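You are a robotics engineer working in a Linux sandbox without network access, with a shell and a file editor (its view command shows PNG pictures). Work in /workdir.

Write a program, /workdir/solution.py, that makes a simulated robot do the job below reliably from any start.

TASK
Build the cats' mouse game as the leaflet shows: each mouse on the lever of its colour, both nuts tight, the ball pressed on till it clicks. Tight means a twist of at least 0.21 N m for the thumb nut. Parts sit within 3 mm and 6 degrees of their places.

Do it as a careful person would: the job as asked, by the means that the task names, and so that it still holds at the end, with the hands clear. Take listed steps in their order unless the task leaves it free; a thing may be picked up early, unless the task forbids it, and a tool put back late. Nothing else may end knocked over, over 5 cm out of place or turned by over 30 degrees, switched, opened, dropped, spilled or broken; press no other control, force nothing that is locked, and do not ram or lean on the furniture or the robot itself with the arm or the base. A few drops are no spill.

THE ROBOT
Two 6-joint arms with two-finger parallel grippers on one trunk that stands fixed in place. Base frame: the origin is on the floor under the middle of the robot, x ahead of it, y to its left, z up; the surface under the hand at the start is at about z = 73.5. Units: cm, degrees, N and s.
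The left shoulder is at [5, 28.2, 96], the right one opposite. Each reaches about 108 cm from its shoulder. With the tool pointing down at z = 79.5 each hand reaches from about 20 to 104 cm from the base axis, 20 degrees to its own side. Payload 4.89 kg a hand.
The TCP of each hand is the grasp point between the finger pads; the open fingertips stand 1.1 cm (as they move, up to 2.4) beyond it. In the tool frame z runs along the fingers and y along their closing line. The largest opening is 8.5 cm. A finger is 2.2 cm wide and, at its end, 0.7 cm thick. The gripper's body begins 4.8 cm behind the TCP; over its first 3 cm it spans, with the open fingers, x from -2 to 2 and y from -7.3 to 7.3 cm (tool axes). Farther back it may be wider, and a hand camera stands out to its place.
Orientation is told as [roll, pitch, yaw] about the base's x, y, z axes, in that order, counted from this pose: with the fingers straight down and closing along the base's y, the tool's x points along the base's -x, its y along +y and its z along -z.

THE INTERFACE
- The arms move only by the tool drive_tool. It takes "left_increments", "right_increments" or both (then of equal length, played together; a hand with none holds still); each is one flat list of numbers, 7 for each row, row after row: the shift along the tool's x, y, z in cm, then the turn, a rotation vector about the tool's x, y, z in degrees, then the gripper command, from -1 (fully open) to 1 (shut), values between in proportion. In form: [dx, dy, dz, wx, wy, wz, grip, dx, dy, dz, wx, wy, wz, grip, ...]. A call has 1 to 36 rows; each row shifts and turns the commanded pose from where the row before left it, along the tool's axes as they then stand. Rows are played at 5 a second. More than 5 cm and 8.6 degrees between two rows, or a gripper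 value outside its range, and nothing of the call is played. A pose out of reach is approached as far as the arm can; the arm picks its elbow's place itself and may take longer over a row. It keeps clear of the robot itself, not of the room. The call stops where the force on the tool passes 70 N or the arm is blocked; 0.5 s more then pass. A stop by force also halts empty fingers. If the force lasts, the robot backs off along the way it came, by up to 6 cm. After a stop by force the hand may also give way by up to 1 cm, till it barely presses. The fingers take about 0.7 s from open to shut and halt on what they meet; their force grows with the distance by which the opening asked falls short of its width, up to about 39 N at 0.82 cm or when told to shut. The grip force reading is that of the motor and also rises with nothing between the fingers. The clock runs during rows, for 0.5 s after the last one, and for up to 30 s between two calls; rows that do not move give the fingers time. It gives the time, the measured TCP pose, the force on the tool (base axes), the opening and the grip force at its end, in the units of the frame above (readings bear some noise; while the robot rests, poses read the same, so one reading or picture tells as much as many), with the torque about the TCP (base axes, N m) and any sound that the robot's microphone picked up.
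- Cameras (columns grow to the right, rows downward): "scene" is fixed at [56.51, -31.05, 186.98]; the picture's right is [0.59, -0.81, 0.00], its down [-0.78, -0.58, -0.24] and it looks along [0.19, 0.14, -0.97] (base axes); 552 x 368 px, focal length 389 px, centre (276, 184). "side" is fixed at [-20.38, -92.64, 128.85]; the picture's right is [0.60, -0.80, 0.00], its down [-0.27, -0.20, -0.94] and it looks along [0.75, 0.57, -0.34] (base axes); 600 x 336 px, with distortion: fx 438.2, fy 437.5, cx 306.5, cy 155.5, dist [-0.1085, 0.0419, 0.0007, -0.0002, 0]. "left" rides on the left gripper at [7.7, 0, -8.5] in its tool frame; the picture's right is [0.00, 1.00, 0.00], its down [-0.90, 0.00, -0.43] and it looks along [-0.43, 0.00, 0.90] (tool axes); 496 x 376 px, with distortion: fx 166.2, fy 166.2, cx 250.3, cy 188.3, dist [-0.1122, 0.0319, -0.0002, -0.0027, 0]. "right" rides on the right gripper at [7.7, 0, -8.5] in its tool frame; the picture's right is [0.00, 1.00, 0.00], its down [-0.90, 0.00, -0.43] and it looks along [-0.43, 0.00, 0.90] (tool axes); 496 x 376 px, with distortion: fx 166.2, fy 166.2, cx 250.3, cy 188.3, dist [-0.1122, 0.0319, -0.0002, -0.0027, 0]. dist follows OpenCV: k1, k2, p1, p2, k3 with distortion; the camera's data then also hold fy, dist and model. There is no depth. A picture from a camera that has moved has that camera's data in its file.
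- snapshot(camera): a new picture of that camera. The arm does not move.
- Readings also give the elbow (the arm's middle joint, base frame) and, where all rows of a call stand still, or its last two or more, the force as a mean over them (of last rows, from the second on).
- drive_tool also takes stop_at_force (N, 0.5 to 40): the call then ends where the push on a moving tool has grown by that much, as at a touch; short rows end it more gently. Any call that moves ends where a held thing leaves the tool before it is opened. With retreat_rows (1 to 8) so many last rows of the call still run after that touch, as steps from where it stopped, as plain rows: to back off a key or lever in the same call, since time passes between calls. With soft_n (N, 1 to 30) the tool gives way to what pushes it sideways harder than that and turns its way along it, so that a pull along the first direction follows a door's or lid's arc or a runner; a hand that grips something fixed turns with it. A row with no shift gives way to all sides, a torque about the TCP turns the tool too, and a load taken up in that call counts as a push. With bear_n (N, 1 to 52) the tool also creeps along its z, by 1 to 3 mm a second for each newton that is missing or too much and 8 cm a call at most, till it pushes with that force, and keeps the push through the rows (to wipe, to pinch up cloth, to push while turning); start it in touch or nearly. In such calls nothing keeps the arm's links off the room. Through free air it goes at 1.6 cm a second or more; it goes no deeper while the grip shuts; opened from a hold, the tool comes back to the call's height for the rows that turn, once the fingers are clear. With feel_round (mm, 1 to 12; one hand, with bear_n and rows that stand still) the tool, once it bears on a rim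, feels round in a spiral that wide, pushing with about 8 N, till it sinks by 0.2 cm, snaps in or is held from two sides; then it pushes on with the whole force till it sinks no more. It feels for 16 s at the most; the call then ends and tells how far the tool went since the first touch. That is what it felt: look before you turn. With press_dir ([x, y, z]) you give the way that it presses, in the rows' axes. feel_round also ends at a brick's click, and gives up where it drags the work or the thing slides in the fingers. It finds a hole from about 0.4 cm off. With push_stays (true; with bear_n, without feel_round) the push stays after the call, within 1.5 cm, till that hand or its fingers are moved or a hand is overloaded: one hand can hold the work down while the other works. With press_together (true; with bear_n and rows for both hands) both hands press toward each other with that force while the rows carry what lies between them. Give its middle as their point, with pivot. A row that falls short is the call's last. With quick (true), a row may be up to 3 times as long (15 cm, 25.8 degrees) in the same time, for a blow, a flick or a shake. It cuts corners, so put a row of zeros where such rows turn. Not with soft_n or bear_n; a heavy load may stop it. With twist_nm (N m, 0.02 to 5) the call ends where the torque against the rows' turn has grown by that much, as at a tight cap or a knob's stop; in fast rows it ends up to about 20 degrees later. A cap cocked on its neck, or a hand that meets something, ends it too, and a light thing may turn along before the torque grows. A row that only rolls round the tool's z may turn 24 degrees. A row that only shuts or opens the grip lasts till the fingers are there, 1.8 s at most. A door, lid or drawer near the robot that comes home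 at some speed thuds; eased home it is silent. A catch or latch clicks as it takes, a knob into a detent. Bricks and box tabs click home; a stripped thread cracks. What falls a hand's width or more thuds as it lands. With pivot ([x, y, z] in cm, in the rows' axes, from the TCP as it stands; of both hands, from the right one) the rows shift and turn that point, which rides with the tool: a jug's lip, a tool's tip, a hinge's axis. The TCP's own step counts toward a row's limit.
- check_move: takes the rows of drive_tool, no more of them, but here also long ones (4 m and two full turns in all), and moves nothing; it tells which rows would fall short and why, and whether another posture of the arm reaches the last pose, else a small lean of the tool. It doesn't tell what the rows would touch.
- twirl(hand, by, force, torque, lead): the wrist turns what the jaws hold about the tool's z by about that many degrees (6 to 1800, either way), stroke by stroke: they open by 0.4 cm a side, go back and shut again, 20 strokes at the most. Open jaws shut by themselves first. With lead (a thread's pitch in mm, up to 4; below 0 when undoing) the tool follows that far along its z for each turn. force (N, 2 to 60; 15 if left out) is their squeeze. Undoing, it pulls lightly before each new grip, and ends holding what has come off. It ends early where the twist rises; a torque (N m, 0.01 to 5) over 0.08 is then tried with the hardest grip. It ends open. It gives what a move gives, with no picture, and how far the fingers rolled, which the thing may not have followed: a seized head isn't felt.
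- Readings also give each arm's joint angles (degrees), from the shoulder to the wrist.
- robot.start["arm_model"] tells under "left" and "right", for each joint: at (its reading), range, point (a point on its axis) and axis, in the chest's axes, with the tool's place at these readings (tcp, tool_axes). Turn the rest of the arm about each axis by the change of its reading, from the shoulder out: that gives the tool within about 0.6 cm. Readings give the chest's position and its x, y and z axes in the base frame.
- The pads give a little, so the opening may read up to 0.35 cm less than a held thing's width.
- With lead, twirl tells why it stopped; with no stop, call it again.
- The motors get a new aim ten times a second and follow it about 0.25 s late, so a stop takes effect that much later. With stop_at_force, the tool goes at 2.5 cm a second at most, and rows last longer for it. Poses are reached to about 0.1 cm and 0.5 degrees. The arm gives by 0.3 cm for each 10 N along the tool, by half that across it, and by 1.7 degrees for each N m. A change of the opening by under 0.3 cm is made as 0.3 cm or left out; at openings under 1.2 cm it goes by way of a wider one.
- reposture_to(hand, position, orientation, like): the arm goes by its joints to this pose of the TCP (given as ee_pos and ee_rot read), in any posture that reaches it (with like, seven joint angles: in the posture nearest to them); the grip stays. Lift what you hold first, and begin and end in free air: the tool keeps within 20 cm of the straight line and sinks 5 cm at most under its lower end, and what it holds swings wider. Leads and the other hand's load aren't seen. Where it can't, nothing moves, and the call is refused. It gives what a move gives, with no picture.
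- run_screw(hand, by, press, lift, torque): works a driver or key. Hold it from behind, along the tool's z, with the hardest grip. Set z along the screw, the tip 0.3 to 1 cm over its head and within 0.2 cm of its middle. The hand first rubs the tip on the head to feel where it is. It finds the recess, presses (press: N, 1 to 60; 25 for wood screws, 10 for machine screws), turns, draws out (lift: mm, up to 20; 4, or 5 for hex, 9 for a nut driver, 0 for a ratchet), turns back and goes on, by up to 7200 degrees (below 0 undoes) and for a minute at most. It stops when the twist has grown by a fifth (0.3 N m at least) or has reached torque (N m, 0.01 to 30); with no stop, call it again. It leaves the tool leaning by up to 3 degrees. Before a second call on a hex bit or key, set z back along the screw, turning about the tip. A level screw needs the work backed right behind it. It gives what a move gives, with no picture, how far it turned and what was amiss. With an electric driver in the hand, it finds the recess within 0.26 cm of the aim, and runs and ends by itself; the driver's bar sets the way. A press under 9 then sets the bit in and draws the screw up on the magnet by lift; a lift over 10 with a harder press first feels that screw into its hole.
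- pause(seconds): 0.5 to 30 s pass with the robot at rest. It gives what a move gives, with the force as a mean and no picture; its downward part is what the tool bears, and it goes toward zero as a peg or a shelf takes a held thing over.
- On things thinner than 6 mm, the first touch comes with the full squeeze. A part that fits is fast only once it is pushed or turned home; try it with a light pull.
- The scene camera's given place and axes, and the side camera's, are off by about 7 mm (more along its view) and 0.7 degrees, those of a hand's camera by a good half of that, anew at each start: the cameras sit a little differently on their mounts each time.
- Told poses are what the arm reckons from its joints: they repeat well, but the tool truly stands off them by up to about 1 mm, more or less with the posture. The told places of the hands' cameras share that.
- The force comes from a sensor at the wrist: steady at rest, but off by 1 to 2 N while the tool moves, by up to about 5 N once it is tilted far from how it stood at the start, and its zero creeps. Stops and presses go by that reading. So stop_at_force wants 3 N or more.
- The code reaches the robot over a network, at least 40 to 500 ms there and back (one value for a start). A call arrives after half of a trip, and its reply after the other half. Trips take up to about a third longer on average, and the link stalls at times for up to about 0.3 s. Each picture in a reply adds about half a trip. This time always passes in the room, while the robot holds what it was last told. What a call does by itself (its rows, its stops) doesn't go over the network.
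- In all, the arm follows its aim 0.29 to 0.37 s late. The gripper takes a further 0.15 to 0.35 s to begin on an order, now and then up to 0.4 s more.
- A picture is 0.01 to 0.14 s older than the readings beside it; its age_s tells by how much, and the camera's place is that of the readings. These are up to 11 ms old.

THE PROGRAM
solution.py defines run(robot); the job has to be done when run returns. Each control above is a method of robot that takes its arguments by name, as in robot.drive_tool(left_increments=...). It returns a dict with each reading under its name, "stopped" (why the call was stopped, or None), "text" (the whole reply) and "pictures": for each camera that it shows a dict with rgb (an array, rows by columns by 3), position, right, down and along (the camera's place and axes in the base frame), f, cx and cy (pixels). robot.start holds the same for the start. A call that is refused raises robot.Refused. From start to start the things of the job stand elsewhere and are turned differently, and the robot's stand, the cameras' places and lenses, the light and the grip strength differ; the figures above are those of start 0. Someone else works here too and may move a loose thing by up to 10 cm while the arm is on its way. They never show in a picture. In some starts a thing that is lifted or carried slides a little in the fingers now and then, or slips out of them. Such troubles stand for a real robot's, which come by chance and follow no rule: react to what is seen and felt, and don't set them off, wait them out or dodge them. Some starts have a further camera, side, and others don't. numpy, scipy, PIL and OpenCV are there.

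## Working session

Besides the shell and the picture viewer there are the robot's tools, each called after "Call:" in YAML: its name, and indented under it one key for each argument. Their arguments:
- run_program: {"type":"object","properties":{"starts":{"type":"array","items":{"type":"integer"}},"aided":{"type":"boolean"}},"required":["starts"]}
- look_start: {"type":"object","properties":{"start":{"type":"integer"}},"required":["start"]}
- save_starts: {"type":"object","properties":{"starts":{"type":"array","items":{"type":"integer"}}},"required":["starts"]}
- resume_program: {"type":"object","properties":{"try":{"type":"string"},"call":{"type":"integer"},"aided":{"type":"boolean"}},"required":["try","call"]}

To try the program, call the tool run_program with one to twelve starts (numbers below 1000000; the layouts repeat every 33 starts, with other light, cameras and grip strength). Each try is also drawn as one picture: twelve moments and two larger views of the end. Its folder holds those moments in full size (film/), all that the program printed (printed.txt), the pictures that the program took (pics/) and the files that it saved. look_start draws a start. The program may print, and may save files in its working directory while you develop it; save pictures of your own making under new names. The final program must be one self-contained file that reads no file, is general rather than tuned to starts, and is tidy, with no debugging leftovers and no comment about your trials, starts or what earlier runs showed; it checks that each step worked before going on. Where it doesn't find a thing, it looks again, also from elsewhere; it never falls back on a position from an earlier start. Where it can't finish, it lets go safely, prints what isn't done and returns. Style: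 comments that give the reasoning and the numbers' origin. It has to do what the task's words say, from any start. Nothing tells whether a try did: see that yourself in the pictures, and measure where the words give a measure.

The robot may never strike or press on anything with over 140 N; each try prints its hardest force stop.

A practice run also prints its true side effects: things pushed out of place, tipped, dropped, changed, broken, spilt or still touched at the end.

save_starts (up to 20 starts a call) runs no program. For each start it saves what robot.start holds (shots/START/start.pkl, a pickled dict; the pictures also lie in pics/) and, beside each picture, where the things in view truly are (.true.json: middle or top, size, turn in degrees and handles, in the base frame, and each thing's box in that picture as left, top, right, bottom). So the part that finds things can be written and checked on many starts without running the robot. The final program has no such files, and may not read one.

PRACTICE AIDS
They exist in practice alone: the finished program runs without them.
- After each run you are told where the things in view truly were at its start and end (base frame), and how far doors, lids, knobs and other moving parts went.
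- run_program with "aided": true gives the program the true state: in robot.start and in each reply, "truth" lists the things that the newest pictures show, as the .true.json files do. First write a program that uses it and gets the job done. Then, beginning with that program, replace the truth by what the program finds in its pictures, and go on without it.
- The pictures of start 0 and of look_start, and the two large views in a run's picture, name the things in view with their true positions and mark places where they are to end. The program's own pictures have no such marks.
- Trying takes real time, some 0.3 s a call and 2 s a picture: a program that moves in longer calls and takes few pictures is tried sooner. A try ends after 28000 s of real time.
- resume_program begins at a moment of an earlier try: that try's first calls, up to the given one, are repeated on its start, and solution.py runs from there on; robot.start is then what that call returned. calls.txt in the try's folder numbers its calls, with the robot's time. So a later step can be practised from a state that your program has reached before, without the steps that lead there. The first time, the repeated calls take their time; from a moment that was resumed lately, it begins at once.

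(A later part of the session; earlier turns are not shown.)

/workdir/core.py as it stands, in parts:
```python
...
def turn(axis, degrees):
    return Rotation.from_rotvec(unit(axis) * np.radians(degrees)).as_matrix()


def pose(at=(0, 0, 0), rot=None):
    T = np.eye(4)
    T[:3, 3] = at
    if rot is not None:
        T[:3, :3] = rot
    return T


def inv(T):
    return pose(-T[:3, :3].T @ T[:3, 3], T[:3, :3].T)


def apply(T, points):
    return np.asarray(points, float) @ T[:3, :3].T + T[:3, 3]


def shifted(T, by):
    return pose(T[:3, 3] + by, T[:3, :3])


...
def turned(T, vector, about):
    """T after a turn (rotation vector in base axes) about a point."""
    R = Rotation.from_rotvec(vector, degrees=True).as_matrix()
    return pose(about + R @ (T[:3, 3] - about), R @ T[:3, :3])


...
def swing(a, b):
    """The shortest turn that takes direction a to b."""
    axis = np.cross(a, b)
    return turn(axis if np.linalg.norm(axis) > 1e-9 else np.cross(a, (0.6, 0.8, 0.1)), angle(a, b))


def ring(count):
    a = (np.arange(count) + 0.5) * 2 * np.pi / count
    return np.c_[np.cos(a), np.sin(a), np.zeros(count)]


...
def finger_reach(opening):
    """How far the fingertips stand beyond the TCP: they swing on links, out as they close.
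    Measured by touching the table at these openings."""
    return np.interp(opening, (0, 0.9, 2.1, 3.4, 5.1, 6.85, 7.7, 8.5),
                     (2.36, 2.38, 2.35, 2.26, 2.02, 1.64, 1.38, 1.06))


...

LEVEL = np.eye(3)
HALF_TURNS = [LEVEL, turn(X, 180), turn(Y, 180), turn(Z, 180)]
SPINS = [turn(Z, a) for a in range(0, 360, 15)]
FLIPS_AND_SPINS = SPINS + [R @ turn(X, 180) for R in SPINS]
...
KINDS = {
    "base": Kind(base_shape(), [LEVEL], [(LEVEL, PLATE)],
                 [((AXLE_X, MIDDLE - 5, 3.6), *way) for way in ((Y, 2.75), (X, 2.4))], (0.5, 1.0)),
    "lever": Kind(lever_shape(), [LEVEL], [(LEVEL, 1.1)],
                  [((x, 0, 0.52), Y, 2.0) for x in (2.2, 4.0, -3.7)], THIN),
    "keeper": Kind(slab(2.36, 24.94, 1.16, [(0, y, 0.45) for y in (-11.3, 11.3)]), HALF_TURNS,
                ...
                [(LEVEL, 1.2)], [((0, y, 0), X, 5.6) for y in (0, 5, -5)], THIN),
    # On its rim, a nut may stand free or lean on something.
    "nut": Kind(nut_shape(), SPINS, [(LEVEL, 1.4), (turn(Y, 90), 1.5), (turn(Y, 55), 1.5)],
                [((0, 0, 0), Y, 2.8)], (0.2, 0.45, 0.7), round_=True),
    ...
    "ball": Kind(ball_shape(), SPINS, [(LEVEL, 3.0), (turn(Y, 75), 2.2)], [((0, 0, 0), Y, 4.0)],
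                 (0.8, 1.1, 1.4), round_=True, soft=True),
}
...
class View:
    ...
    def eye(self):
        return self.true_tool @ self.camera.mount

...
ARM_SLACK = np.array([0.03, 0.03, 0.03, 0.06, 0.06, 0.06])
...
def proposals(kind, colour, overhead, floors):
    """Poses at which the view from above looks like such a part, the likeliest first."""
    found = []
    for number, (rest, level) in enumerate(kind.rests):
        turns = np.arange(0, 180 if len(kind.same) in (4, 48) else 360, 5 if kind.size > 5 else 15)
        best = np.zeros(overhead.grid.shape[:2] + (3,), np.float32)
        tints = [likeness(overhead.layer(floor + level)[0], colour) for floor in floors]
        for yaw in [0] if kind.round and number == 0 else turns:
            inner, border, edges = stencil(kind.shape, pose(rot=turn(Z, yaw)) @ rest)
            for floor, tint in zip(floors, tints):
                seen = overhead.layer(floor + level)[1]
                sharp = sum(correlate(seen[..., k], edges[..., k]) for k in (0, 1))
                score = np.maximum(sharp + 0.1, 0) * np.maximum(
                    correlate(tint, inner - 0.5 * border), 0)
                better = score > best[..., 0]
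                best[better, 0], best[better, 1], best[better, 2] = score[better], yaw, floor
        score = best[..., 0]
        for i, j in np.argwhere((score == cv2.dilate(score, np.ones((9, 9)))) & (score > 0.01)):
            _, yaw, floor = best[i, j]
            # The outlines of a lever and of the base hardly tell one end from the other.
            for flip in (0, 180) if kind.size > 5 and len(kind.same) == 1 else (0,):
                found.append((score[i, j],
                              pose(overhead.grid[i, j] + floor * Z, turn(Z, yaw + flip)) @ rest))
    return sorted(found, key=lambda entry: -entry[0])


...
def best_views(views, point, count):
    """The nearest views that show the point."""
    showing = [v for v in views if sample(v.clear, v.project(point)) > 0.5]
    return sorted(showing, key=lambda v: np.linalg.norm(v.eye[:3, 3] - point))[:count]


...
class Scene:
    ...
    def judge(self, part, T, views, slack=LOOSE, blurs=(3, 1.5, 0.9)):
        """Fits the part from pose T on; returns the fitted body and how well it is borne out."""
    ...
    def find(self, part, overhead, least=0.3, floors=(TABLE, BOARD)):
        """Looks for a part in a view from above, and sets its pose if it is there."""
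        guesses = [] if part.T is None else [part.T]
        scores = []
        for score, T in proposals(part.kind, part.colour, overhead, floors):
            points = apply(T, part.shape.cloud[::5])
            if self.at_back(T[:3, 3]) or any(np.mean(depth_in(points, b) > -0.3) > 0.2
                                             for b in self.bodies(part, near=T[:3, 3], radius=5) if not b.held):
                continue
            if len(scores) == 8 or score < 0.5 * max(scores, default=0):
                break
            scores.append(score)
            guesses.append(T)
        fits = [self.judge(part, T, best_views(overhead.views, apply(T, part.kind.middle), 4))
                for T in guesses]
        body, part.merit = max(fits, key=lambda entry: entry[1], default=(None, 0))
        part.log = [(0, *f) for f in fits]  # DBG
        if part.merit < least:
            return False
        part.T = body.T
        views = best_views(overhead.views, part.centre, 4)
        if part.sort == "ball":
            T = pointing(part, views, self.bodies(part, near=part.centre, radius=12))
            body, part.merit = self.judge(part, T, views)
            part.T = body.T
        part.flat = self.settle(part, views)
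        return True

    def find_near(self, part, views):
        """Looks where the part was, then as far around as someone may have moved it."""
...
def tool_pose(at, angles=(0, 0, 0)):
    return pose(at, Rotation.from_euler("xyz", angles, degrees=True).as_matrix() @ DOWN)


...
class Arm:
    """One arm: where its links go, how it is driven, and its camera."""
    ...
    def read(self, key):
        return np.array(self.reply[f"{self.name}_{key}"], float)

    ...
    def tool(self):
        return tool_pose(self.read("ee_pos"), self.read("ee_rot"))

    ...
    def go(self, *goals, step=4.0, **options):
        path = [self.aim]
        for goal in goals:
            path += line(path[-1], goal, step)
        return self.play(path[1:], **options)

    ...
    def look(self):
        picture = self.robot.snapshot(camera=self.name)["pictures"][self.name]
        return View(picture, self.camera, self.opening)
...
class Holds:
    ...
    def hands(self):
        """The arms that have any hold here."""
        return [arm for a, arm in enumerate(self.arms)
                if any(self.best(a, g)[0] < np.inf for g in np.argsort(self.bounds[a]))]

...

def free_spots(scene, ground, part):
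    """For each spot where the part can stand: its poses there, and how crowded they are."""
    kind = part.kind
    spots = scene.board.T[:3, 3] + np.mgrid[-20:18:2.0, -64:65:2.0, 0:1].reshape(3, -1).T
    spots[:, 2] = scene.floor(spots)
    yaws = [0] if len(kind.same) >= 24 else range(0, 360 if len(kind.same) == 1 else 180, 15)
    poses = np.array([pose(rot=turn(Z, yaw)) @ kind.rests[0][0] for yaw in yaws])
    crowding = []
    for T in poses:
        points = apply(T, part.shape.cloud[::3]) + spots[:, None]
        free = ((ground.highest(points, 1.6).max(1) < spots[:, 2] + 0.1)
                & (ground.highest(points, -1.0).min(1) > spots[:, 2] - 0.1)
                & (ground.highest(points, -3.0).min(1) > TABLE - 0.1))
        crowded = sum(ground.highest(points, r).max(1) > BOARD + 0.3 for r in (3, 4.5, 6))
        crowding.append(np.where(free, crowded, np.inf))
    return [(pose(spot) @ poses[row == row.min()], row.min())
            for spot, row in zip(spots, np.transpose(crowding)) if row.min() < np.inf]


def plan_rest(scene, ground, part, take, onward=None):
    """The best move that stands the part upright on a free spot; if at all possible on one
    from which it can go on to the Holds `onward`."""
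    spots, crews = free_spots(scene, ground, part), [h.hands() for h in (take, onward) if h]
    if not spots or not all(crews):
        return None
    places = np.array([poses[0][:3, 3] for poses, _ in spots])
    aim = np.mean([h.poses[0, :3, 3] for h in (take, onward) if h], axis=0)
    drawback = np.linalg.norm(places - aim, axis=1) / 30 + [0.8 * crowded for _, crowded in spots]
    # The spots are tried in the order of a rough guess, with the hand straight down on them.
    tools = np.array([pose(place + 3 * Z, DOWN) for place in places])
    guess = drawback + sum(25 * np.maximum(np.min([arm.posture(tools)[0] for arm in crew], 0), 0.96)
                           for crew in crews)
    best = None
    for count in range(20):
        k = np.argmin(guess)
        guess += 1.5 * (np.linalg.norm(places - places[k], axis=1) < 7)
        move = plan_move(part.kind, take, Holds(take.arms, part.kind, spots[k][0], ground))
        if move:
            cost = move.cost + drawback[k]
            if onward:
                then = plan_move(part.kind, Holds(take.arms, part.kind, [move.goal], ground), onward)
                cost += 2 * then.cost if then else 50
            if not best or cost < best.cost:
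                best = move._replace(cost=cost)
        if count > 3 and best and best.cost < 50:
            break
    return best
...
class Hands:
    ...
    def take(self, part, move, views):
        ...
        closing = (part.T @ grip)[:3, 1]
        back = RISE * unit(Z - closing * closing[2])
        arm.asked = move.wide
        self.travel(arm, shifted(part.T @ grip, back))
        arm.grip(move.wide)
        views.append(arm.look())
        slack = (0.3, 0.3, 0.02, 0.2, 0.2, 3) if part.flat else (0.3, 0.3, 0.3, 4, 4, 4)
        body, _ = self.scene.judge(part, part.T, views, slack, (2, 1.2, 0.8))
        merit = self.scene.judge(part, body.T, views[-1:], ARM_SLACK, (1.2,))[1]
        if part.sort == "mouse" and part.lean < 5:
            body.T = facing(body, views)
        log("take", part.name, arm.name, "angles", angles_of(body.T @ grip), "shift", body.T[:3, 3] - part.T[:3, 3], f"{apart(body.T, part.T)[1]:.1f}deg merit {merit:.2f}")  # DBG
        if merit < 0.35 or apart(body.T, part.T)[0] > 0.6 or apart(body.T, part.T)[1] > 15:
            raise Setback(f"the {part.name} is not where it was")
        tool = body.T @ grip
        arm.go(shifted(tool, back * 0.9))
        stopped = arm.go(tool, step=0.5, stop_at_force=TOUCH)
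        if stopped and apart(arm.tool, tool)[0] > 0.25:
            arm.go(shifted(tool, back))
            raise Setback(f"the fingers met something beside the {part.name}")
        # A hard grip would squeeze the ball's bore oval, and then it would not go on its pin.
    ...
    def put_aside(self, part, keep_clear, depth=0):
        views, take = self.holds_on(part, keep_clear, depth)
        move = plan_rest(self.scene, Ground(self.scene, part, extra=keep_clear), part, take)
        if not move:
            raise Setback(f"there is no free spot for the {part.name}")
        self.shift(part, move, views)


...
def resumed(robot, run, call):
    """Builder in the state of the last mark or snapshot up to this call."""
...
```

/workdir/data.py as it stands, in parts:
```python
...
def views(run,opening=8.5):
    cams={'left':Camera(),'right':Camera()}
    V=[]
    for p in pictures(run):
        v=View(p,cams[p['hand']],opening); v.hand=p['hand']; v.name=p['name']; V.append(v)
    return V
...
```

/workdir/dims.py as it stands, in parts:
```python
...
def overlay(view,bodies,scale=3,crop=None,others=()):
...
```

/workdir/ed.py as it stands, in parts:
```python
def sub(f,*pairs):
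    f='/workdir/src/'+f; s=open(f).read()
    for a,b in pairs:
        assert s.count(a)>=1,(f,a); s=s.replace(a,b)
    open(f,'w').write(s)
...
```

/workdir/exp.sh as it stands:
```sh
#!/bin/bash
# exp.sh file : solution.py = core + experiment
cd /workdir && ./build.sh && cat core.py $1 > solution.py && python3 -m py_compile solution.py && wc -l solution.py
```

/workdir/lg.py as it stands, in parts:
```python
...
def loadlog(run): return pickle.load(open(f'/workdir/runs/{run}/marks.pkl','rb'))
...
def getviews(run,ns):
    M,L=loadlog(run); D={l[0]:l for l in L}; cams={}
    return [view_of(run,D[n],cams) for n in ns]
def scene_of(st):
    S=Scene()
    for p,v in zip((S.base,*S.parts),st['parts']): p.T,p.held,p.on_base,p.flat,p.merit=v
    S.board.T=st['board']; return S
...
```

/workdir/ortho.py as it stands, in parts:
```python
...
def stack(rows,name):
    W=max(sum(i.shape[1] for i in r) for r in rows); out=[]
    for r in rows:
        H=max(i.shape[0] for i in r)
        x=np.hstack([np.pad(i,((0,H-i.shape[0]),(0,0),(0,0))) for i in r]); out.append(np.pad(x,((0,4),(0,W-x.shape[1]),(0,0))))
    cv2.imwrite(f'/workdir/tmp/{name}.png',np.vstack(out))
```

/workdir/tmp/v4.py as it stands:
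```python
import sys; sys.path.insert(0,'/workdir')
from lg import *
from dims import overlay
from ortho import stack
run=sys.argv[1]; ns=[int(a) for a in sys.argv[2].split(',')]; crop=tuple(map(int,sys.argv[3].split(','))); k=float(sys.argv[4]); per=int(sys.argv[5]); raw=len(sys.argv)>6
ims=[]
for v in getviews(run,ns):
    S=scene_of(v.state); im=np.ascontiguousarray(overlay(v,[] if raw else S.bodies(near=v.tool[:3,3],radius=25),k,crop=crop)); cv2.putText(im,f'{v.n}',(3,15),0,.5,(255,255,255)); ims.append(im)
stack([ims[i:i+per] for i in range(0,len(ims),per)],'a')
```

View /workdir/tmp/a.png

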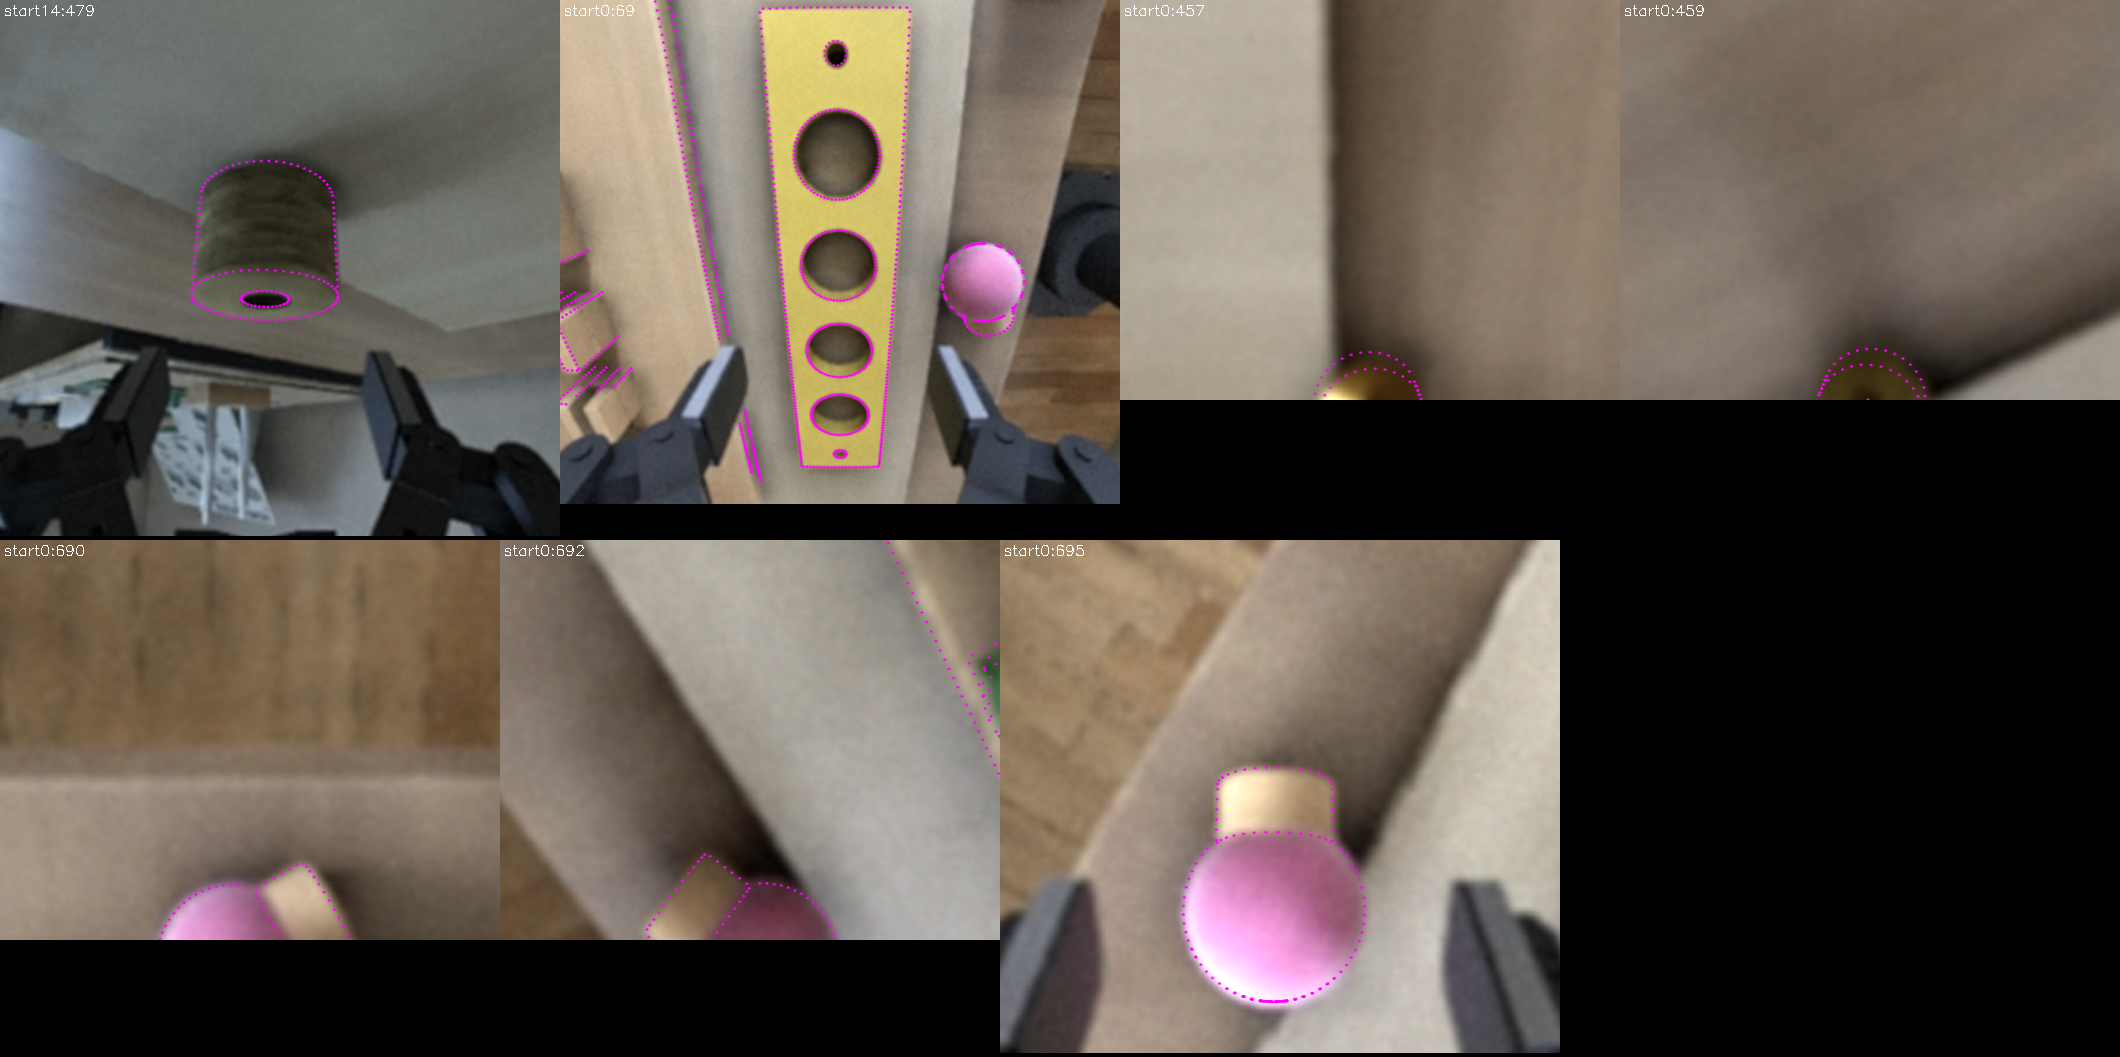

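```bash
cd /workdir; python3 lg.py 025_start0 87 90 400 | cut -c1-520; sed -n 10,16p runs/025_start0/log.txt | cut -c1-200; python3 lg.py 025_start0 696 700 100 | cut -c1-260; python3 lg.py 023_start14 142 145 100 | cut -c1-260;  python3 lg.py 024_start14 127 130 100 | cut -c1-260; python3 lg.py 024_start14 141 143 100 | cut -c1-260; grep -n -A12 "^\[536\] SETB" runs/025_start0/log.txt | cut -c1-200
```

```text
87 snap right
88 drive r 1 [ 0.01  0.    0.49  0.22 -0.03  0.01] {} t201.6 [ 74.08 -10.03  80.98] [-0.2 -0.4 89.6] w 6.85 F [-0.2  0.  -0.5]  
89 drive r 9 [ 0.    0.02  4.5   0.    0.   -0.  ] {'stop_at_force': 4} t204.4 [74.13 -9.97 76.87] [-0.3 -0.4 89.6] w 6.85 F [-0.7 -0.2  0.8] stopped in row 9 (right hand): the force on the tool changed by as much as was asked; the commanded pose now lies on the row's line, as far along as the tool got 
90 drive r 2 [ 0.04 -0.01 -4.67 -0.01  0.39  0.13] {} t205.7 [ 74.08 -10.04  81.52] [-0.1  0.3 89.6] w 6.85 F [ 0.3  0.4 -0.8]  
[94] base [ 88.67 -18.09  74.47] [-0.04 -0.05 -0.1 ] [0.79]
[101] take cheese lid right angles [-0.26  0.   89.47] shift [-0.   -0.    0.01] 0.2deg merit 0.96
[104]    width 5.6 5.6 off [-0.03 -0.01  0.14] [ 0.06 -0.4  -0.07] F [-0.3  0.4 -0.2] stopped in row 9 (right hand): the force on the tool changed by as much as was asked; the commanded pose now lies 
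[106]    set down [-0.    0.03  0.05] True
[112] base [ 88.69 -18.07  74.48] [ 0.11 -0.05 -0.16] [0.72]
[115] take beech base right angles [ 0.04 -0.05 -0.1 ] shift [-0.01  0.01  0.  ] 0.1deg merit 0.82
[118]    width 2.75 2.75 off [-0.07  0.    0.12] [-0.14  0.25  0.1 ] F [0.7 3.2 0.1] None
696 drive r 1 [-0.22  0.01  0.38 -0.24 -1.01  0.24] {} t1857.8 [ 63.99 -21.42  81.05] [ 14.3  28.2 -53.3] w 5.63 F [-2.3 -4.   0.6]  
697 drive r 9 [-2.17 -0.01  3.94 -0.    0.   -0.  ] {'stop_at_force': 4} t1860.5 [ 64.81 -20.91  76.66] [ 14.3  28.3 -53.3] w 5.63 F [-1.9 -3.7  0.9]  
698 drive r 2 [0. 0. 0. 0. 0. 0.] {} t1863.1 [ 64.81 -20.95  76.69] [ 14.3  28.2 -53.3] w 4.72 F [-2.1 -3.6  1.2] stopped in row 2 (right hand): the held thing left the tool; the commanded pose is now the measured  
699 drive r 2 [0. 0. 0. 0. 0. 0.] {} t1864.8 [ 64.8  -20.96  76.71] [ 14.3  28.2 -53.3] w 5.63 F [-1.9 -3.6  0.7]  
700 drive r 2 [ 2.36  0.05 -4.34 -0.01 -0.08  0.09] {} t1866.1 [ 63.87 -21.46  81.48] [ 14.3  28.2 -53.3] w 5.63 F [-2.2 -3.8  0.4]  
142 drive r 1 [ 0.   -0.08  0.56 -2.8   2.38 -3.27] {} t329.1 [ 78.5  -34.61  81.42] [ 0.9 -1.3 15.3] w 5.65 F [-0.2  0.1  0.5]  
143 drive r 9 [ 0.11 -0.19  4.49  0.   -0.   -0.  ] {'stop_at_force': 4} t331.7 [ 78.53 -34.68  76.9 ] [ 1.  -1.2 15.3] w 5.65 F [-0.4  0.   0.8]  
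144 drive r 2 [0. 0. 0. 0. 0. 0.] {} t334.2 [ 78.51 -34.66  76.92] [ 1.  -1.2 15.3] w 4.68 F [-0.2  0.8  0.3] stopped in row 2 (right hand): the held thing left the tool; the commanded pose is now the measured  
145 drive r 2 [0. 0. 0. 0. 0. 0.] {} t335.6 [ 78.51 -34.65  76.95] [ 1.  -1.3 15.3] w 5.62 F [-0.6  0.1  0.2]  
127 drive r 1 [-0.44  0.02  0.29  0.54  0.06 -0.2 ] {} t299.0 [ 78.35 -35.31  81.26] [  -1.1   55.4 -103.8] w 5.62 F [-1.5 -1.2  0.9]  
128 drive r 9 [-3.69  0.01  2.58  0.    0.    0.  ] {'stop_at_force': 4} t301.6 [ 78.38 -35.3   76.74] [  -1.    55.4 -103.7] w 5.62 F [-1.9 -1.3  1.2]  
129 drive r 2 [0. 0. 0. 0. 0. 0.] {} t303.2 [ 78.38 -35.3   76.73] [  -1.    55.4 -103.7] w 3.71 F [-2.  -1.9  0.9]  
130 drive r 24 [  9.04   0.54  -2.11  28.11 -75.7  -91.31] {} t308.9 [ 78.53 -34.33  82.91] [  0.1 -20.1   0.1] w 3.71 F [-0.5 -0.2  1.2]  
141 drive r 1 [ 0.01  0.    0.51 -0.    0.09 -0.  ] {} t331.8 [ 78.75 -34.34  82.49] [0.  0.  0.1] w 5.65 F [-0.4  0.5  0.1]  
142 drive r 9 [-0.01 -0.    4.5   0.    0.   -0.  ] {'stop_at_force': 4} t334.3 [ 78.75 -34.34  77.99] [0.  0.  0.1] w 5.65 F [-0.3 -0.1 -0.1]  
143 drive r 2 [0. 0. 0. 0. 0. 0.] {} t336.1 [ 78.75 -34.34  77.99] [0.  0.  0.1] w 3.74 F [ 0.1 -0.1 -0.1]  
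176:[536] SETBACK the brass nut is not where it was
177-[541] base [ 82.22 -18.11  74.48] [-0.1   0.18 -0.37] [0.8]
178-[546] plan brass nut [89.34 27.8  74.46] merit 0.62 lean 24 flat False None
179-[549] take brass nut left angles [ -0.68 -16.76 -76.11] shift [0.07 0.06 0.05] 4.0deg merit 0.40
180-[552]    width 2.8 2.8 off [-0.03 -0.06 -0.01] [-0.07 -0.06  0.2 ] F [-0.5 -1.6  0.3] None
181-[554]    set down [0.09 0.04 0.02] True
182-[560] plan brass nut [82.23  7.7  75.16] merit 0.90 lean 0 flat True 0.6
183-[566] take brass nut right angles [-0.   -0.01 30.  ] shift [-0.05  0.03 -0.  ] 0.0deg merit 0.92
184-[569]    width 2.8 2.8 off [0.01 0.05 0.03] [-0.1   0.29  0.2 ] F [0.1 0.  1. ] None
185-[573]    line up [-0.03  0.03 -1.37] [-0.13  0.19  0.29] held [0.02 0.05 0.01] [ 0.01 -0.18 -0.  ] base 0.13 [-0.16  0.25 -0.36] sup [0.72 0.82]
186-[575]    line up [-0.01  0.03 -0.04] [-0.11  0.24 -0.19] held [0.03 0.06 0.01] [ 0.02 -0.24 -0.  ] base 0.12 [-0.14  0.22 -0.32] sup [0.73 0.82]
187-[579]    thread [0. 0. 0.] 0.64 [-0.11 -0.03  0.59]
188-[583]    nut [ 4.44 -6.8   9.82] 0.82 [ 0.01 -0.01  0.26]
```

```bash
cd /workdir; python3 - <<'E'
from lg import *
M,L=loadlog('025_start0')
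for n in (71,698):
    e=[l for l in L if l[0]==n][0][3]; print([x for x in e['text'].split('\n') if not x.startswith(('left','chest'))])
E
grep -h "width" runs/016_start*/log.txt runs/025*/log.txt | grep -v "None$" | cut -c1-150; grep -A1 "take cheese" runs/016_start*/log.txt | cut -c1-160 | head -20; python3 tmp/v4.py 025_start0 69,87,101 60,60,440,376 1.2 3
```

```text
['time: 169.2', 'right_ee_pos: [72.12, -18.68, 77.06]', 'right_ee_rot: [-0.3, -0.1, 89.8]', 'right_ft_force: [-0.3, -0.2, 0.0]', 'right_moment: [0.05, -0.04, 0.04]', 'right_width: 7.23', 'right_gripper_force: 0.2', 'right_joint angles: [8.4, 43.3, 0.0, 87.8, 131.4, 90.0, -81.4]', 'right_elbow: [34.69, -37.09, 127.0]', "right joints allow a turn about the tool's z of: [250.0, -90.0]", "stopped in row 9 (right hand): the force on the tool changed by as much as was asked; the commanded pose now lies on the row's line, as far along as the tool got"]
['time: 1863.1', 'right_ee_pos: [64.81, -20.95, 76.69]', 'right_ee_rot: [14.3, 28.2, -53.3]', 'right_ft_force: [-2.1, -3.6, 1.2]', 'right_mean force: [-2.05, -3.74, 1.44]', 'right_moment: [0.36, -0.24, -0.2]', 'right_width: 4.72', 'right_gripper_force: 0.0', 'right_joint angles: [-4.6, 37.5, 0.0, 104.8, 134.5, 59.5, 50.2]', 'right_elbow: [31.9, -43.41, 129.7]', "right joints allow a turn about the tool's z of: [120.0, -220.0]", 'stopped in row 2 (right hand): the held thing left the tool; the commanded pose is now the measured one']
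[104]    width 5.6 5.6 off [-0.03 -0.01  0.14] [ 0.06 -0.4  -0.07] F [-0.3  0.4 -0.2] stopped in row 9 (right hand): the force on the tool changed by 
runs/016_start0/log.txt:[69] take cheese lid right angles [ 0.    0.05 89.79] shift [0.01 0.   0.01] 0.1deg merit 0.95
runs/016_start0/log.txt-[72]    width 5.6 5.6 off [-0.03 -0.08 -0.05] [ 0.1  -0.25  0.21] F [-0.2  0.4  0.5] None
--
runs/016_start0/log.txt:[579] take cheese lid right angles [-0.16  0.23 -0.21] shift [0.   0.   0.01] 0.2deg merit 0.94
runs/016_start0/log.txt-[582]    width 5.6 5.6 off [-0.04  0.07  0.03] [-0.14 -0.26  0.11] F [0.  0.7 0.1] None
--
runs/016_start0/log.txt:[665] take cheese lid right angles [-0.21  0.35 -0.3 ] shift [-0.    0.    0.02] 0.3deg merit 0.93
runs/016_start0/log.txt-[668]    width 5.6 5.6 off [-0.07  0.03 -0.02] [0.21 0.25 0.1 ] F [-0.3  0.6  0.9] None
--
runs/016_start0/log.txt:[717] take cheese lid right angles [-0.21  0.32 -0.39] shift [0.01 0.01 0.02] 0.3deg merit 0.93
runs/016_start0/log.txt-[720]    width 5.6 5.6 off [-0.06  0.03  0.07] [ 0.11 -0.08 -0.21] F [0.5 0.1 0.1] None
--
runs/016_start14/log.txt:[95] take cheese lid right angles [-0.02  0.11 89.79] shift [ 0.01 -0.    0.01] 0.1deg merit 0.31
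runs/016_start14/log.txt-[95] SETBACK the cheese lid is not where it was
--
runs/016_start14/log.txt:[110] take cheese lid right angles [-0.3   0.02 89.47] shift [-0.    0.    0.01] 0.2deg merit 0.97
runs/016_start14/log.txt-[113]    width 5.62 5.6 off [-0.03  0.01 -0.06] [ 0.3  -0.08 -0.07] F [-0.5  0.2  0. ] None
--
runs/016_start14/log.txt:[407] take cheese lid right angles [0.15 0.23 0.03] shift [-0.    0.01  0.01] 0.2deg merit 0.96
runs/016_start14/log.txt-[410]    width 5.62 5.6 off [ 0.12 -0.   -0.05] [0.15 0.33 0.17] F [-0.1  0.6  0.1] None
```

View /workdir/tmp/a.png

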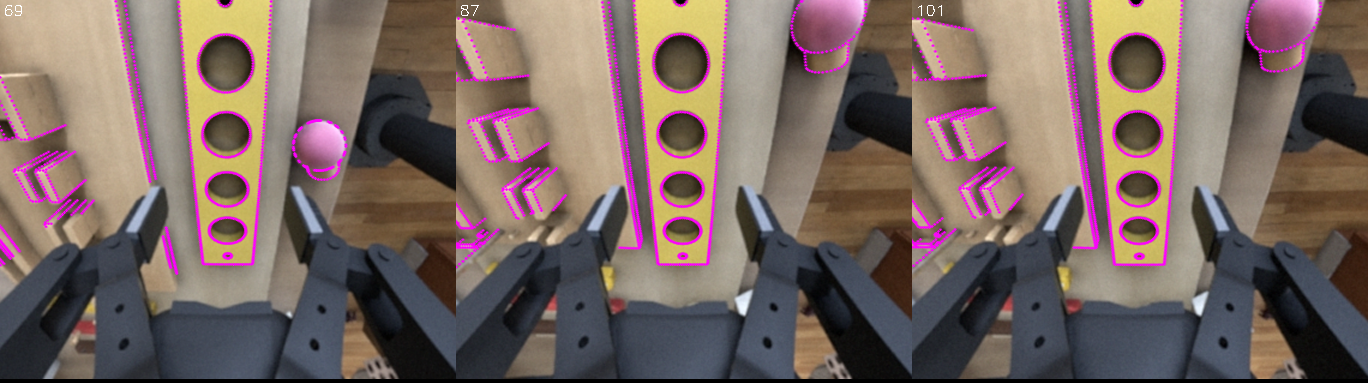

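```bash
cd /workdir; cat > exp/lid1.py <<'E'
@guarded
def run(robot):
    b,st=resumed(robot,'025_start0',88); a=b.arms[1]; a.asked=6.8
    T=a.aim
    for z in (77.6,77.3,77.1,76.9,76.7,76.5):
        G=pose((*T[:2,3],z),T[:3,:3]); a.go(G,G,G,G,step=.5); print(z,a.tool[:3,3],a.read('ft_force'),a.read('moment'),a.opening)
    a.look(); a.go(T,shifted(T,8*Z))
    ball=[p for p in b.scene.parts if p.sort=='ball'][0]
    g=Arm.grip
    def grip(self,w):
        r=g(self,w); print('grip',w,r,self.read('gripper_force'),self.reply['time'],self.reply['stopped'])
        if w<4:
            self.look()
            if self.reply['stopped']: r=g(self,w); print('again',r,self.reply['stopped']); self.look()
        return r
    Arm.grip=grip
    b.put_aside(ball,())
E
./exp.sh exp/lid1.py; cat > tmp/v8.py <<'E'
import sys,re; sys.path.insert(0,'/workdir')
from lg import *
from dims import overlay
from ortho import stack
rows=[]
for ns in (457,459),(470,472),(544,546):
    V=getviews('025_start0',ns); S=scene_of(V[-1].state); p=min([p for p in S.parts if p.sort=='nut'],key=lambda p:np.linalg.norm(p.centre-(89,28,75)))
    print(p.T[:3,3],p.T[:3,2]); S.find_near(p,V)
    for _,b,m in p.log: print('  ',b.T[:3,3],b.T[:3,2],round(b.support,2),round(b.fill,2),round(m,2))
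    b,m=S.judge(p,pose((89.05,27.68,74.91),swing(Z,np.array((0,.88,.48)))),V); print('  true',b.T[:3,3],b.T[:3,2],round(b.support,2),round(b.fill,2),round(m,2))
    rows.append([overlay(v,[q],7,crop=8) for q in (p,b) for v in V])
stack([rows[0]+rows[2]],'a')
E
python3 tmp/v8.py
```

```text
1988 solution.py
[89.22 27.82 74.68] [-0.07  0.13  0.99]
   [89.31 27.93 74.6 ] [-0.11  0.21  0.97] 0.54 0.47 0.51
   [89.55 28.42 75.6 ] [-0.49  0.49  0.72] 0.42 0.43 0.36
   [89.11 28.93 75.89] [-0.67  0.74  0.04] 0.32 0.4 0.26
   [89.29 27.94 74.59] [-0.08  0.18  0.98] 0.51 0.46 0.48
  true [89.3  27.96 74.96] [0.04 0.7  0.71] 0.78 0.47 0.73
[89.31 27.93 74.6 ] [-0.11  0.21  0.97]
   [89.3  27.87 74.66] [-0.15  0.35  0.93] 0.62 0.51 0.62
   [89.28 27.94 74.89] [ 0.18 -0.58  0.8 ] 0.36 0.47 0.34
   [89.53 28.56 75.84] [-0.31  0.91  0.27] 0.39 0.47 0.37
   [89.27 27.92 74.62] [-0.07  0.25  0.97] 0.56 0.49 0.55
  true [89.31 27.96 74.95] [0.03 0.71 0.7 ] 0.79 0.51 0.79
[89.31 27.91 74.72] [-0.08  0.39  0.92]
   [89.32 27.9  74.7 ] [-0.14  0.39  0.91] 0.62 0.54 0.62
   [89.32 28.13 74.79] [ 0.07 -0.62  0.78] 0.48 0.51 0.48
   [89.31 27.98 74.65] [-0.04  0.22  0.98] 0.56 0.52 0.56
   [89.33 28.15 75.09] [-0.14 -0.98 -0.14] 0.5 0.46 0.46
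  true [89.32 28.02 74.95] [0.05 0.68 0.73] 0.85 0.5 0.85
```

View /workdir/tmp/a.png

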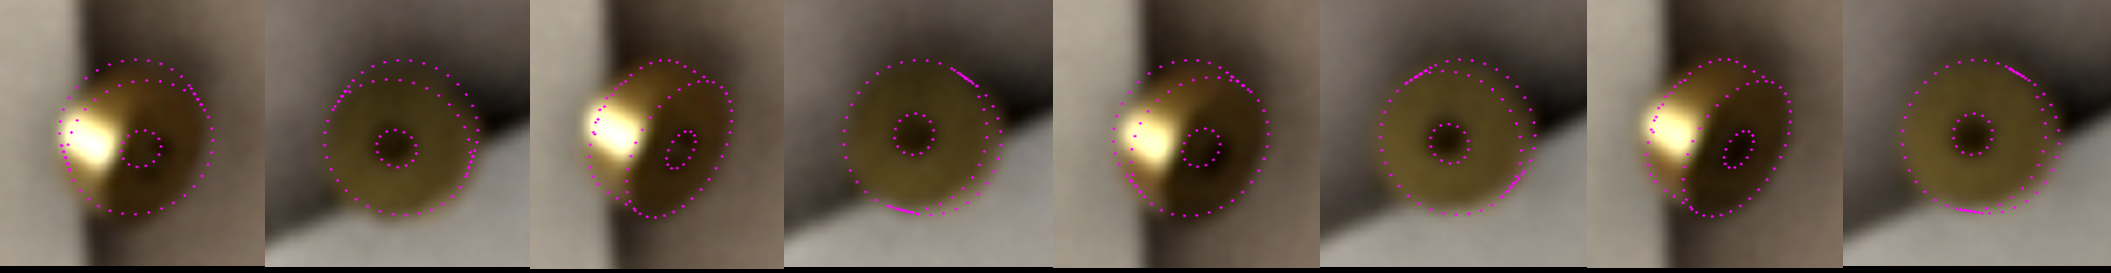

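Call:
resume_program:
  try: "025_start0"
  call: 88
  aided: true

```text
start 0: the program ran to its end; ended at 223 s after 12 calls; force stops 0; side effects: none; picture: runs/026_start0/film.png
truly, at the start (base frame, cm): beech base middle [88.7, -18.0, 83.8], turned -90.0 degrees; red lever middle [91.0, 13.8, 75.7], turned -90.0 degrees; red mouse middle [62.5, -34.4, 74.8], turned -85.0 degrees; yellow lever middle [91.0, 6.3, 75.7], turned -90.0 degrees; yellow mouse middle [79.3, 16.4, 76.6], turned 163.0 degrees; green lever middle [91.0, -42.3, 75.7], turned -90.0 degrees; green mouse middle [64.3, -48.7, 75.7], turned 166.0 degrees; blue lever middle [92.0, -50.1, 75.7], turned 102.0 degrees; blue mouse middle [79.6, 30.4, 75.7], turned -68.0 degrees; keeper bar middle [88.0, 21.5, 75.0], turned 0.0 degrees; back wall middle [88.0, -57.5, 77.1], turned 0.0 degrees; side block middle [63.5, 12.3, 76.7], turned 120.0 degrees; side block middle [74.4, -0.2, 77.1], turned 0.0 degrees; cheese lid middle [72.1, -18.6, 75.0], turned -90.0 degrees; beige sisal drum middle [72.0, 15.8, 76.4], turned -180.0 degrees; teal sisal drum middle [63.2, -55.9, 75.5], turned 96.0 degrees
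truly, at the end (base frame, cm): beech base middle [88.7, -18.0, 83.8], turned -90.0 degrees; red lever middle [91.0, 13.8, 75.7], turned -90.0 degrees; red mouse middle [62.5, -34.4, 74.8], turned -85.0 degrees; yellow lever middle [91.0, 6.3, 75.7], turned -90.0 degrees; yellow mouse middle [79.3, 16.4, 76.6], turned 163.0 degrees; green lever middle [91.0, -42.3, 75.7], turned -90.0 degrees; green mouse middle [64.3, -48.7, 75.7], turned 166.0 degrees; blue lever middle [92.0, -50.1, 75.7], turned 102.0 degrees; blue mouse middle [79.6, 30.4, 75.7], turned -68.0 degrees; keeper bar middle [88.0, 21.5, 75.0], turned 0.0 degrees; back wall middle [88.0, -57.5, 77.1], turned 0.0 degrees; side block middle [63.5, 12.3, 76.7], turned 120.0 degrees; side block middle [90.1, 37.6, 76.2], turned 60.0 degrees; cheese lid middle [74.1, -10.0, 75.0], turned -90.0 degrees; beige sisal drum middle [72.0, 15.8, 76.4], turned -180.0 degrees; teal sisal drum middle [63.2, -55.9, 75.5], turned 96.0 degrees
77.6 [74.12 -9.99 77.59] [ 0.  -0.2 -0.2] [0.05 0.   0.03] 6.85
77.3 [74.12 -9.98 77.3 ] [ 0.   0.2 -0.5] [-0.01  0.01  0.04] 6.85
77.1 [74.11 -9.99 77.13] [-0.4  0.2  0. ] [ 0.   -0.07  0.03] 6.85
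76.9 [74.13 -9.98 76.89] [ 0.  -0.1  0. ] [0.04 0.01 0.04] 6.85
76.7 [74.13 -9.98 76.85] [-1.6 -0.3  3.4] [-0.01 -0.16  0.02] 6.85
76.5 [74.14 -9.98 76.81] [-0.7  0.8  8.3] [-0.01 -0.31  0.04] 6.88
Traceback (most recent call last):
  File "solution.py", line 1946, in run
    try: f(robot)
         ~^^^^^^^
  File "solution.py", line 1988, in run
    b.put_aside(ball,())
    ~~~~~~~~~~~^^^^^^^^^
  File "solution.py", line 1584, in put_aside
    raise Setback(f"there is no free spot for the {part.name}")
<run_path>.Setback: there is no free spot for the pink ball
```

```bash
cd /workdir; cat > exp/lid1.py <<'E'
@guarded
def run(robot):
    b,st=resumed(robot,'025_start0',88); a=b.arms[1]; a.asked=6.8
    a.go(shifted(a.aim,6*Z)); a.grip(3.4); w=a.opening; r=finger_reach(w)
    for d in (.6,.75,.9,1.0,1.1,1.2,1.3,1.45,1.6):
        G=tool_pose((85.7,-1.0+d+w/2,79.1+r)); U=shifted(G,1.0*Z)
        a.go(shifted(a.aim,(U[2,3]+1-a.aim[2,3])*Z),shifted(U,Z),U,U,U)
        s=a.go(shifted(G,-2.9*Z),step=.2,stop_at_force=3); print(d,'y',round(a.tool[1,3]-G[1,3],2),'tip under top',round(G[2,3]-a.tool[2,3],2),bool(s),a.read('ft_force'))
    a.go(shifted(a.aim,8*Z))
    ball=[p for p in b.scene.parts if p.sort=='ball'][0]
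    g=Arm.grip
    def grip(self,w):
        r=g(self,w); print('grip',w,r,self.read('gripper_force'),self.reply['time'],self.reply['stopped'])
        if w<4:
            self.look()
            if self.reply['stopped']: r=g(self,w); print('again',r,self.reply['stopped']); self.look()
        return r
    Arm.grip=grip
    b.put_aside(ball,())
E
python3 - <<'E'
from ed import *
sub('20_parts.py',('''    # On its rim, a nut may stand free or lean on something.
''',''),(', (turn(Y, 55), 1.5)]',']'),('(0.8, 1.1, 1.4), round_','(0.5, 0.8, 1.1, 1.4), round_'))
sub('45_scene.py',('''        part.log = [(0, *f) for f in fits]  # DBG
''','''        if part.kind.size < 5 and 0.2 < part.merit < 0.7:  # it may lean steeply on something
            middle = apply(body.T, part.kind.middle)
            fits += [self.judge(part, turned(body.T, 40 * axis, middle),
                                best_views(overhead.views, middle, 4)) for axis in ring(8)]
            body, part.merit = max(fits, key=lambda entry: entry[1])
        part.log = [(0, *f) for f in fits]  # DBG
'''))
sub('60_plan.py',('''def free_spots(scene, ground, part):
    """For each spot where the part can stand: its poses there, and how crowded they are."""
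    kind = part.kind
''','''def free_spots(scene, ground, part, rest):
    """For each spot where the part can rest so: its poses there, and how crowded they are."""
'''),('''    yaws = [0] if len(kind.same) >= 24 else range(0, 360 if len(kind.same) == 1 else 180, 15)
    poses = np.array([pose(rot=turn(Z, yaw)) @ kind.rests[0][0] for yaw in yaws])
''','''    poses = np.array([pose(rot=turn(Z, yaw)) @ rest for yaw in part.kind.yaws(rest, 15)])
'''),
('''def plan_rest(scene, ground, part, take, onward=None):
    """The best move that stands the part upright on a free spot; if at all possible on one
    from which it can go on to the Holds `onward`."""
    spots, crews = free_spots(scene, ground, part), [h.hands() for h in (take, onward) if h]
''','''def plan_rest(scene, ground, part, take, onward=None):
    """The best move that stands the part upright on a free spot, if at all possible on one from
    which it can go on to the Holds `onward`; failing that, one that lays it there on its side."""
    for rest, _ in part.kind.rests[:2]:
        move = plan_spot(scene, ground, part, rest, take, onward)
        if move:
            return move
        onward = None
    return None


def plan_spot(scene, ground, part, rest, take, onward):
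    spots, crews = free_spots(scene, ground, part, rest), [h.hands() for h in (take, onward) if h]
'''))
sub('20_parts.py',('''

LEVEL = np.eye(3)''','''
    def yaws(self, rest, step):
        """The turns on the floor, a step apart, that differ for a part that rests so."""
        twins = (rest @ self.same @ inv(rest))[:, 2, 2] > 0.999
        return np.arange(0, 360 / twins.sum() - 1, step)


LEVEL = np.eye(3)'''))
sub('40_find.py',('''    for number, (rest, level) in enumerate(kind.rests):
        turns = np.arange(0, 180 if len(kind.same) in (4, 48) else 360, 5 if kind.size > 5 else 15)
''','''    for number, (rest, level) in enumerate(kind.rests):
        turns = kind.yaws(rest, 5 if kind.size > 5 else 15)
'''))
sub('70_hands.py',('''        merit = self.scene.judge(part, body.T, views[-1:], ARM_SLACK, (1.2,))[1]
''','''        # Only its edges count here: in the hand's shadow the colour is lost.
        merit = self.scene.judge(part, body.T, views[-1:], ARM_SLACK, (1.2,))[0].support
'''),('merit < 0.35 or','merit < 0.4 or'))
E
./exp.sh exp/lid1.py; python3 - <<'E'
from core import *
for k,v in KINDS.items(): print(k,[len(v.yaws(r,15)) for r,_ in v.rests])
E
python3 tmp/v8.py | grep -v "^   "; grep -h "take.*merit" runs/025*/log.txt | sed 's/.*merit//' | sort -n | head -20 | tr '\n' ' '
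```

```text
2007 solution.py
base [24]
lever [24]
keeper [12]
mouse [24, 24]
block [12, 12, 12]
wall [12, 12]
lid [12]
nut [1, 24]
drum [1, 12]
ball [1, 24]
[89.22 27.82 74.68] [-0.07  0.13  0.99]
  true [89.3  27.96 74.96] [0.05 0.7  0.71] 0.78 0.47 0.73
[89.31 27.93 74.6 ] [-0.11  0.21  0.97]
  true [89.31 27.96 74.95] [0.03 0.71 0.7 ] 0.79 0.51 0.79
[89.31 27.91 74.72] [-0.08  0.39  0.92]
  true [89.32 28.02 74.96] [0.05 0.69 0.73] 0.85 0.5 0.85
 0.27  0.27  0.29  0.29  0.29  0.29  0.30  0.30  0.31  0.40  0.52  0.73  0.74  0.75  0.76  0.81  0.81  0.82  0.82  0.84 
```

Call:
resume_program:
  try: "025_start0"
  call: 88
  aided: true

```text
start 0: the program ran to its end; ended at 291 s after 36 calls; force stops 0; side effects: none; picture: runs/027_start0/film.png
truly, at the start (base frame, cm): beech base middle [88.7, -18.0, 83.8], turned -90.0 degrees; red lever middle [91.0, 13.8, 75.7], turned -90.0 degrees; red mouse middle [62.5, -34.4, 74.8], turned -85.0 degrees; yellow lever middle [91.0, 6.3, 75.7], turned -90.0 degrees; yellow mouse middle [79.3, 16.4, 76.6], turned 163.0 degrees; green lever middle [91.0, -42.3, 75.7], turned -90.0 degrees; green mouse middle [64.3, -48.7, 75.7], turned 166.0 degrees; blue lever middle [92.0, -50.1, 75.7], turned 102.0 degrees; blue mouse middle [79.6, 30.4, 75.7], turned -68.0 degrees; keeper bar middle [88.0, 21.5, 75.0], turned 0.0 degrees; back wall middle [88.0, -57.5, 77.1], turned 0.0 degrees; side block middle [63.5, 12.3, 76.7], turned 120.0 degrees; side block middle [74.4, -0.2, 77.1], turned 0.0 degrees; cheese lid middle [72.1, -18.6, 75.0], turned -90.0 degrees; beige sisal drum middle [72.0, 15.8, 76.4], turned -180.0 degrees; teal sisal drum middle [63.2, -55.9, 75.5], turned 96.0 degrees
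truly, at the end (base frame, cm): beech base middle [88.7, -18.0, 83.8], turned -90.0 degrees; red lever middle [91.0, 13.8, 75.7], turned -90.0 degrees; red mouse middle [62.5, -34.4, 74.8], turned -85.0 degrees; yellow lever middle [91.0, 6.3, 75.7], turned -90.0 degrees; yellow mouse middle [79.3, 16.4, 76.6], turned 163.0 degrees; green lever middle [91.0, -42.3, 75.7], turned -90.0 degrees; green mouse middle [64.3, -48.7, 75.7], turned 166.0 degrees; blue lever middle [92.0, -50.1, 75.7], turned 102.0 degrees; blue mouse middle [79.6, 30.4, 75.7], turned -68.0 degrees; keeper bar middle [88.0, 21.5, 75.0], turned 0.0 degrees; back wall middle [88.0, -57.5, 77.1], turned 0.0 degrees; side block middle [63.5, 12.3, 76.7], turned 120.0 degrees; side block middle [90.1, 37.6, 76.2], turned 60.0 degrees; cheese lid middle [74.1, -10.0, 75.0], turned -90.0 degrees; beige sisal drum middle [72.0, 15.8, 76.4], turned -180.0 degrees; teal sisal drum middle [63.2, -55.9, 75.5], turned 96.0 degrees
0.6 y -0.02 tip under top 0.12 True [-0.1  1.3  0.6]
0.75 y 0.0 tip under top 0.59 True [-0.1 -0.1  0.6]
0.9 y -0.01 tip under top 0.62 True [0.  0.  0.9]
1.0 y 0.04 tip under top 0.65 True [ 0.1 -0.2  0.6]
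1.1 y 0.08 tip under top 0.8 True [-0.2  1.2 -0.4]
1.2 y -0.09 tip under top 0.64 True [0.3 0.3 1. ]
1.3 y 0.01 tip under top 2.78 False [0.3 0.1 1.8]
1.45 y -0.05 tip under top 2.84 False [0.7 0.4 1.4]
1.6 y -0.07 tip under top 2.9 False [0.2 0.1 0.1]
grip 5.6 5.6 0.0 272.5 None
grip 3.7 3.71 0.6 278.6 None
grip 5.6 5.63 0.1 288.9 None
```

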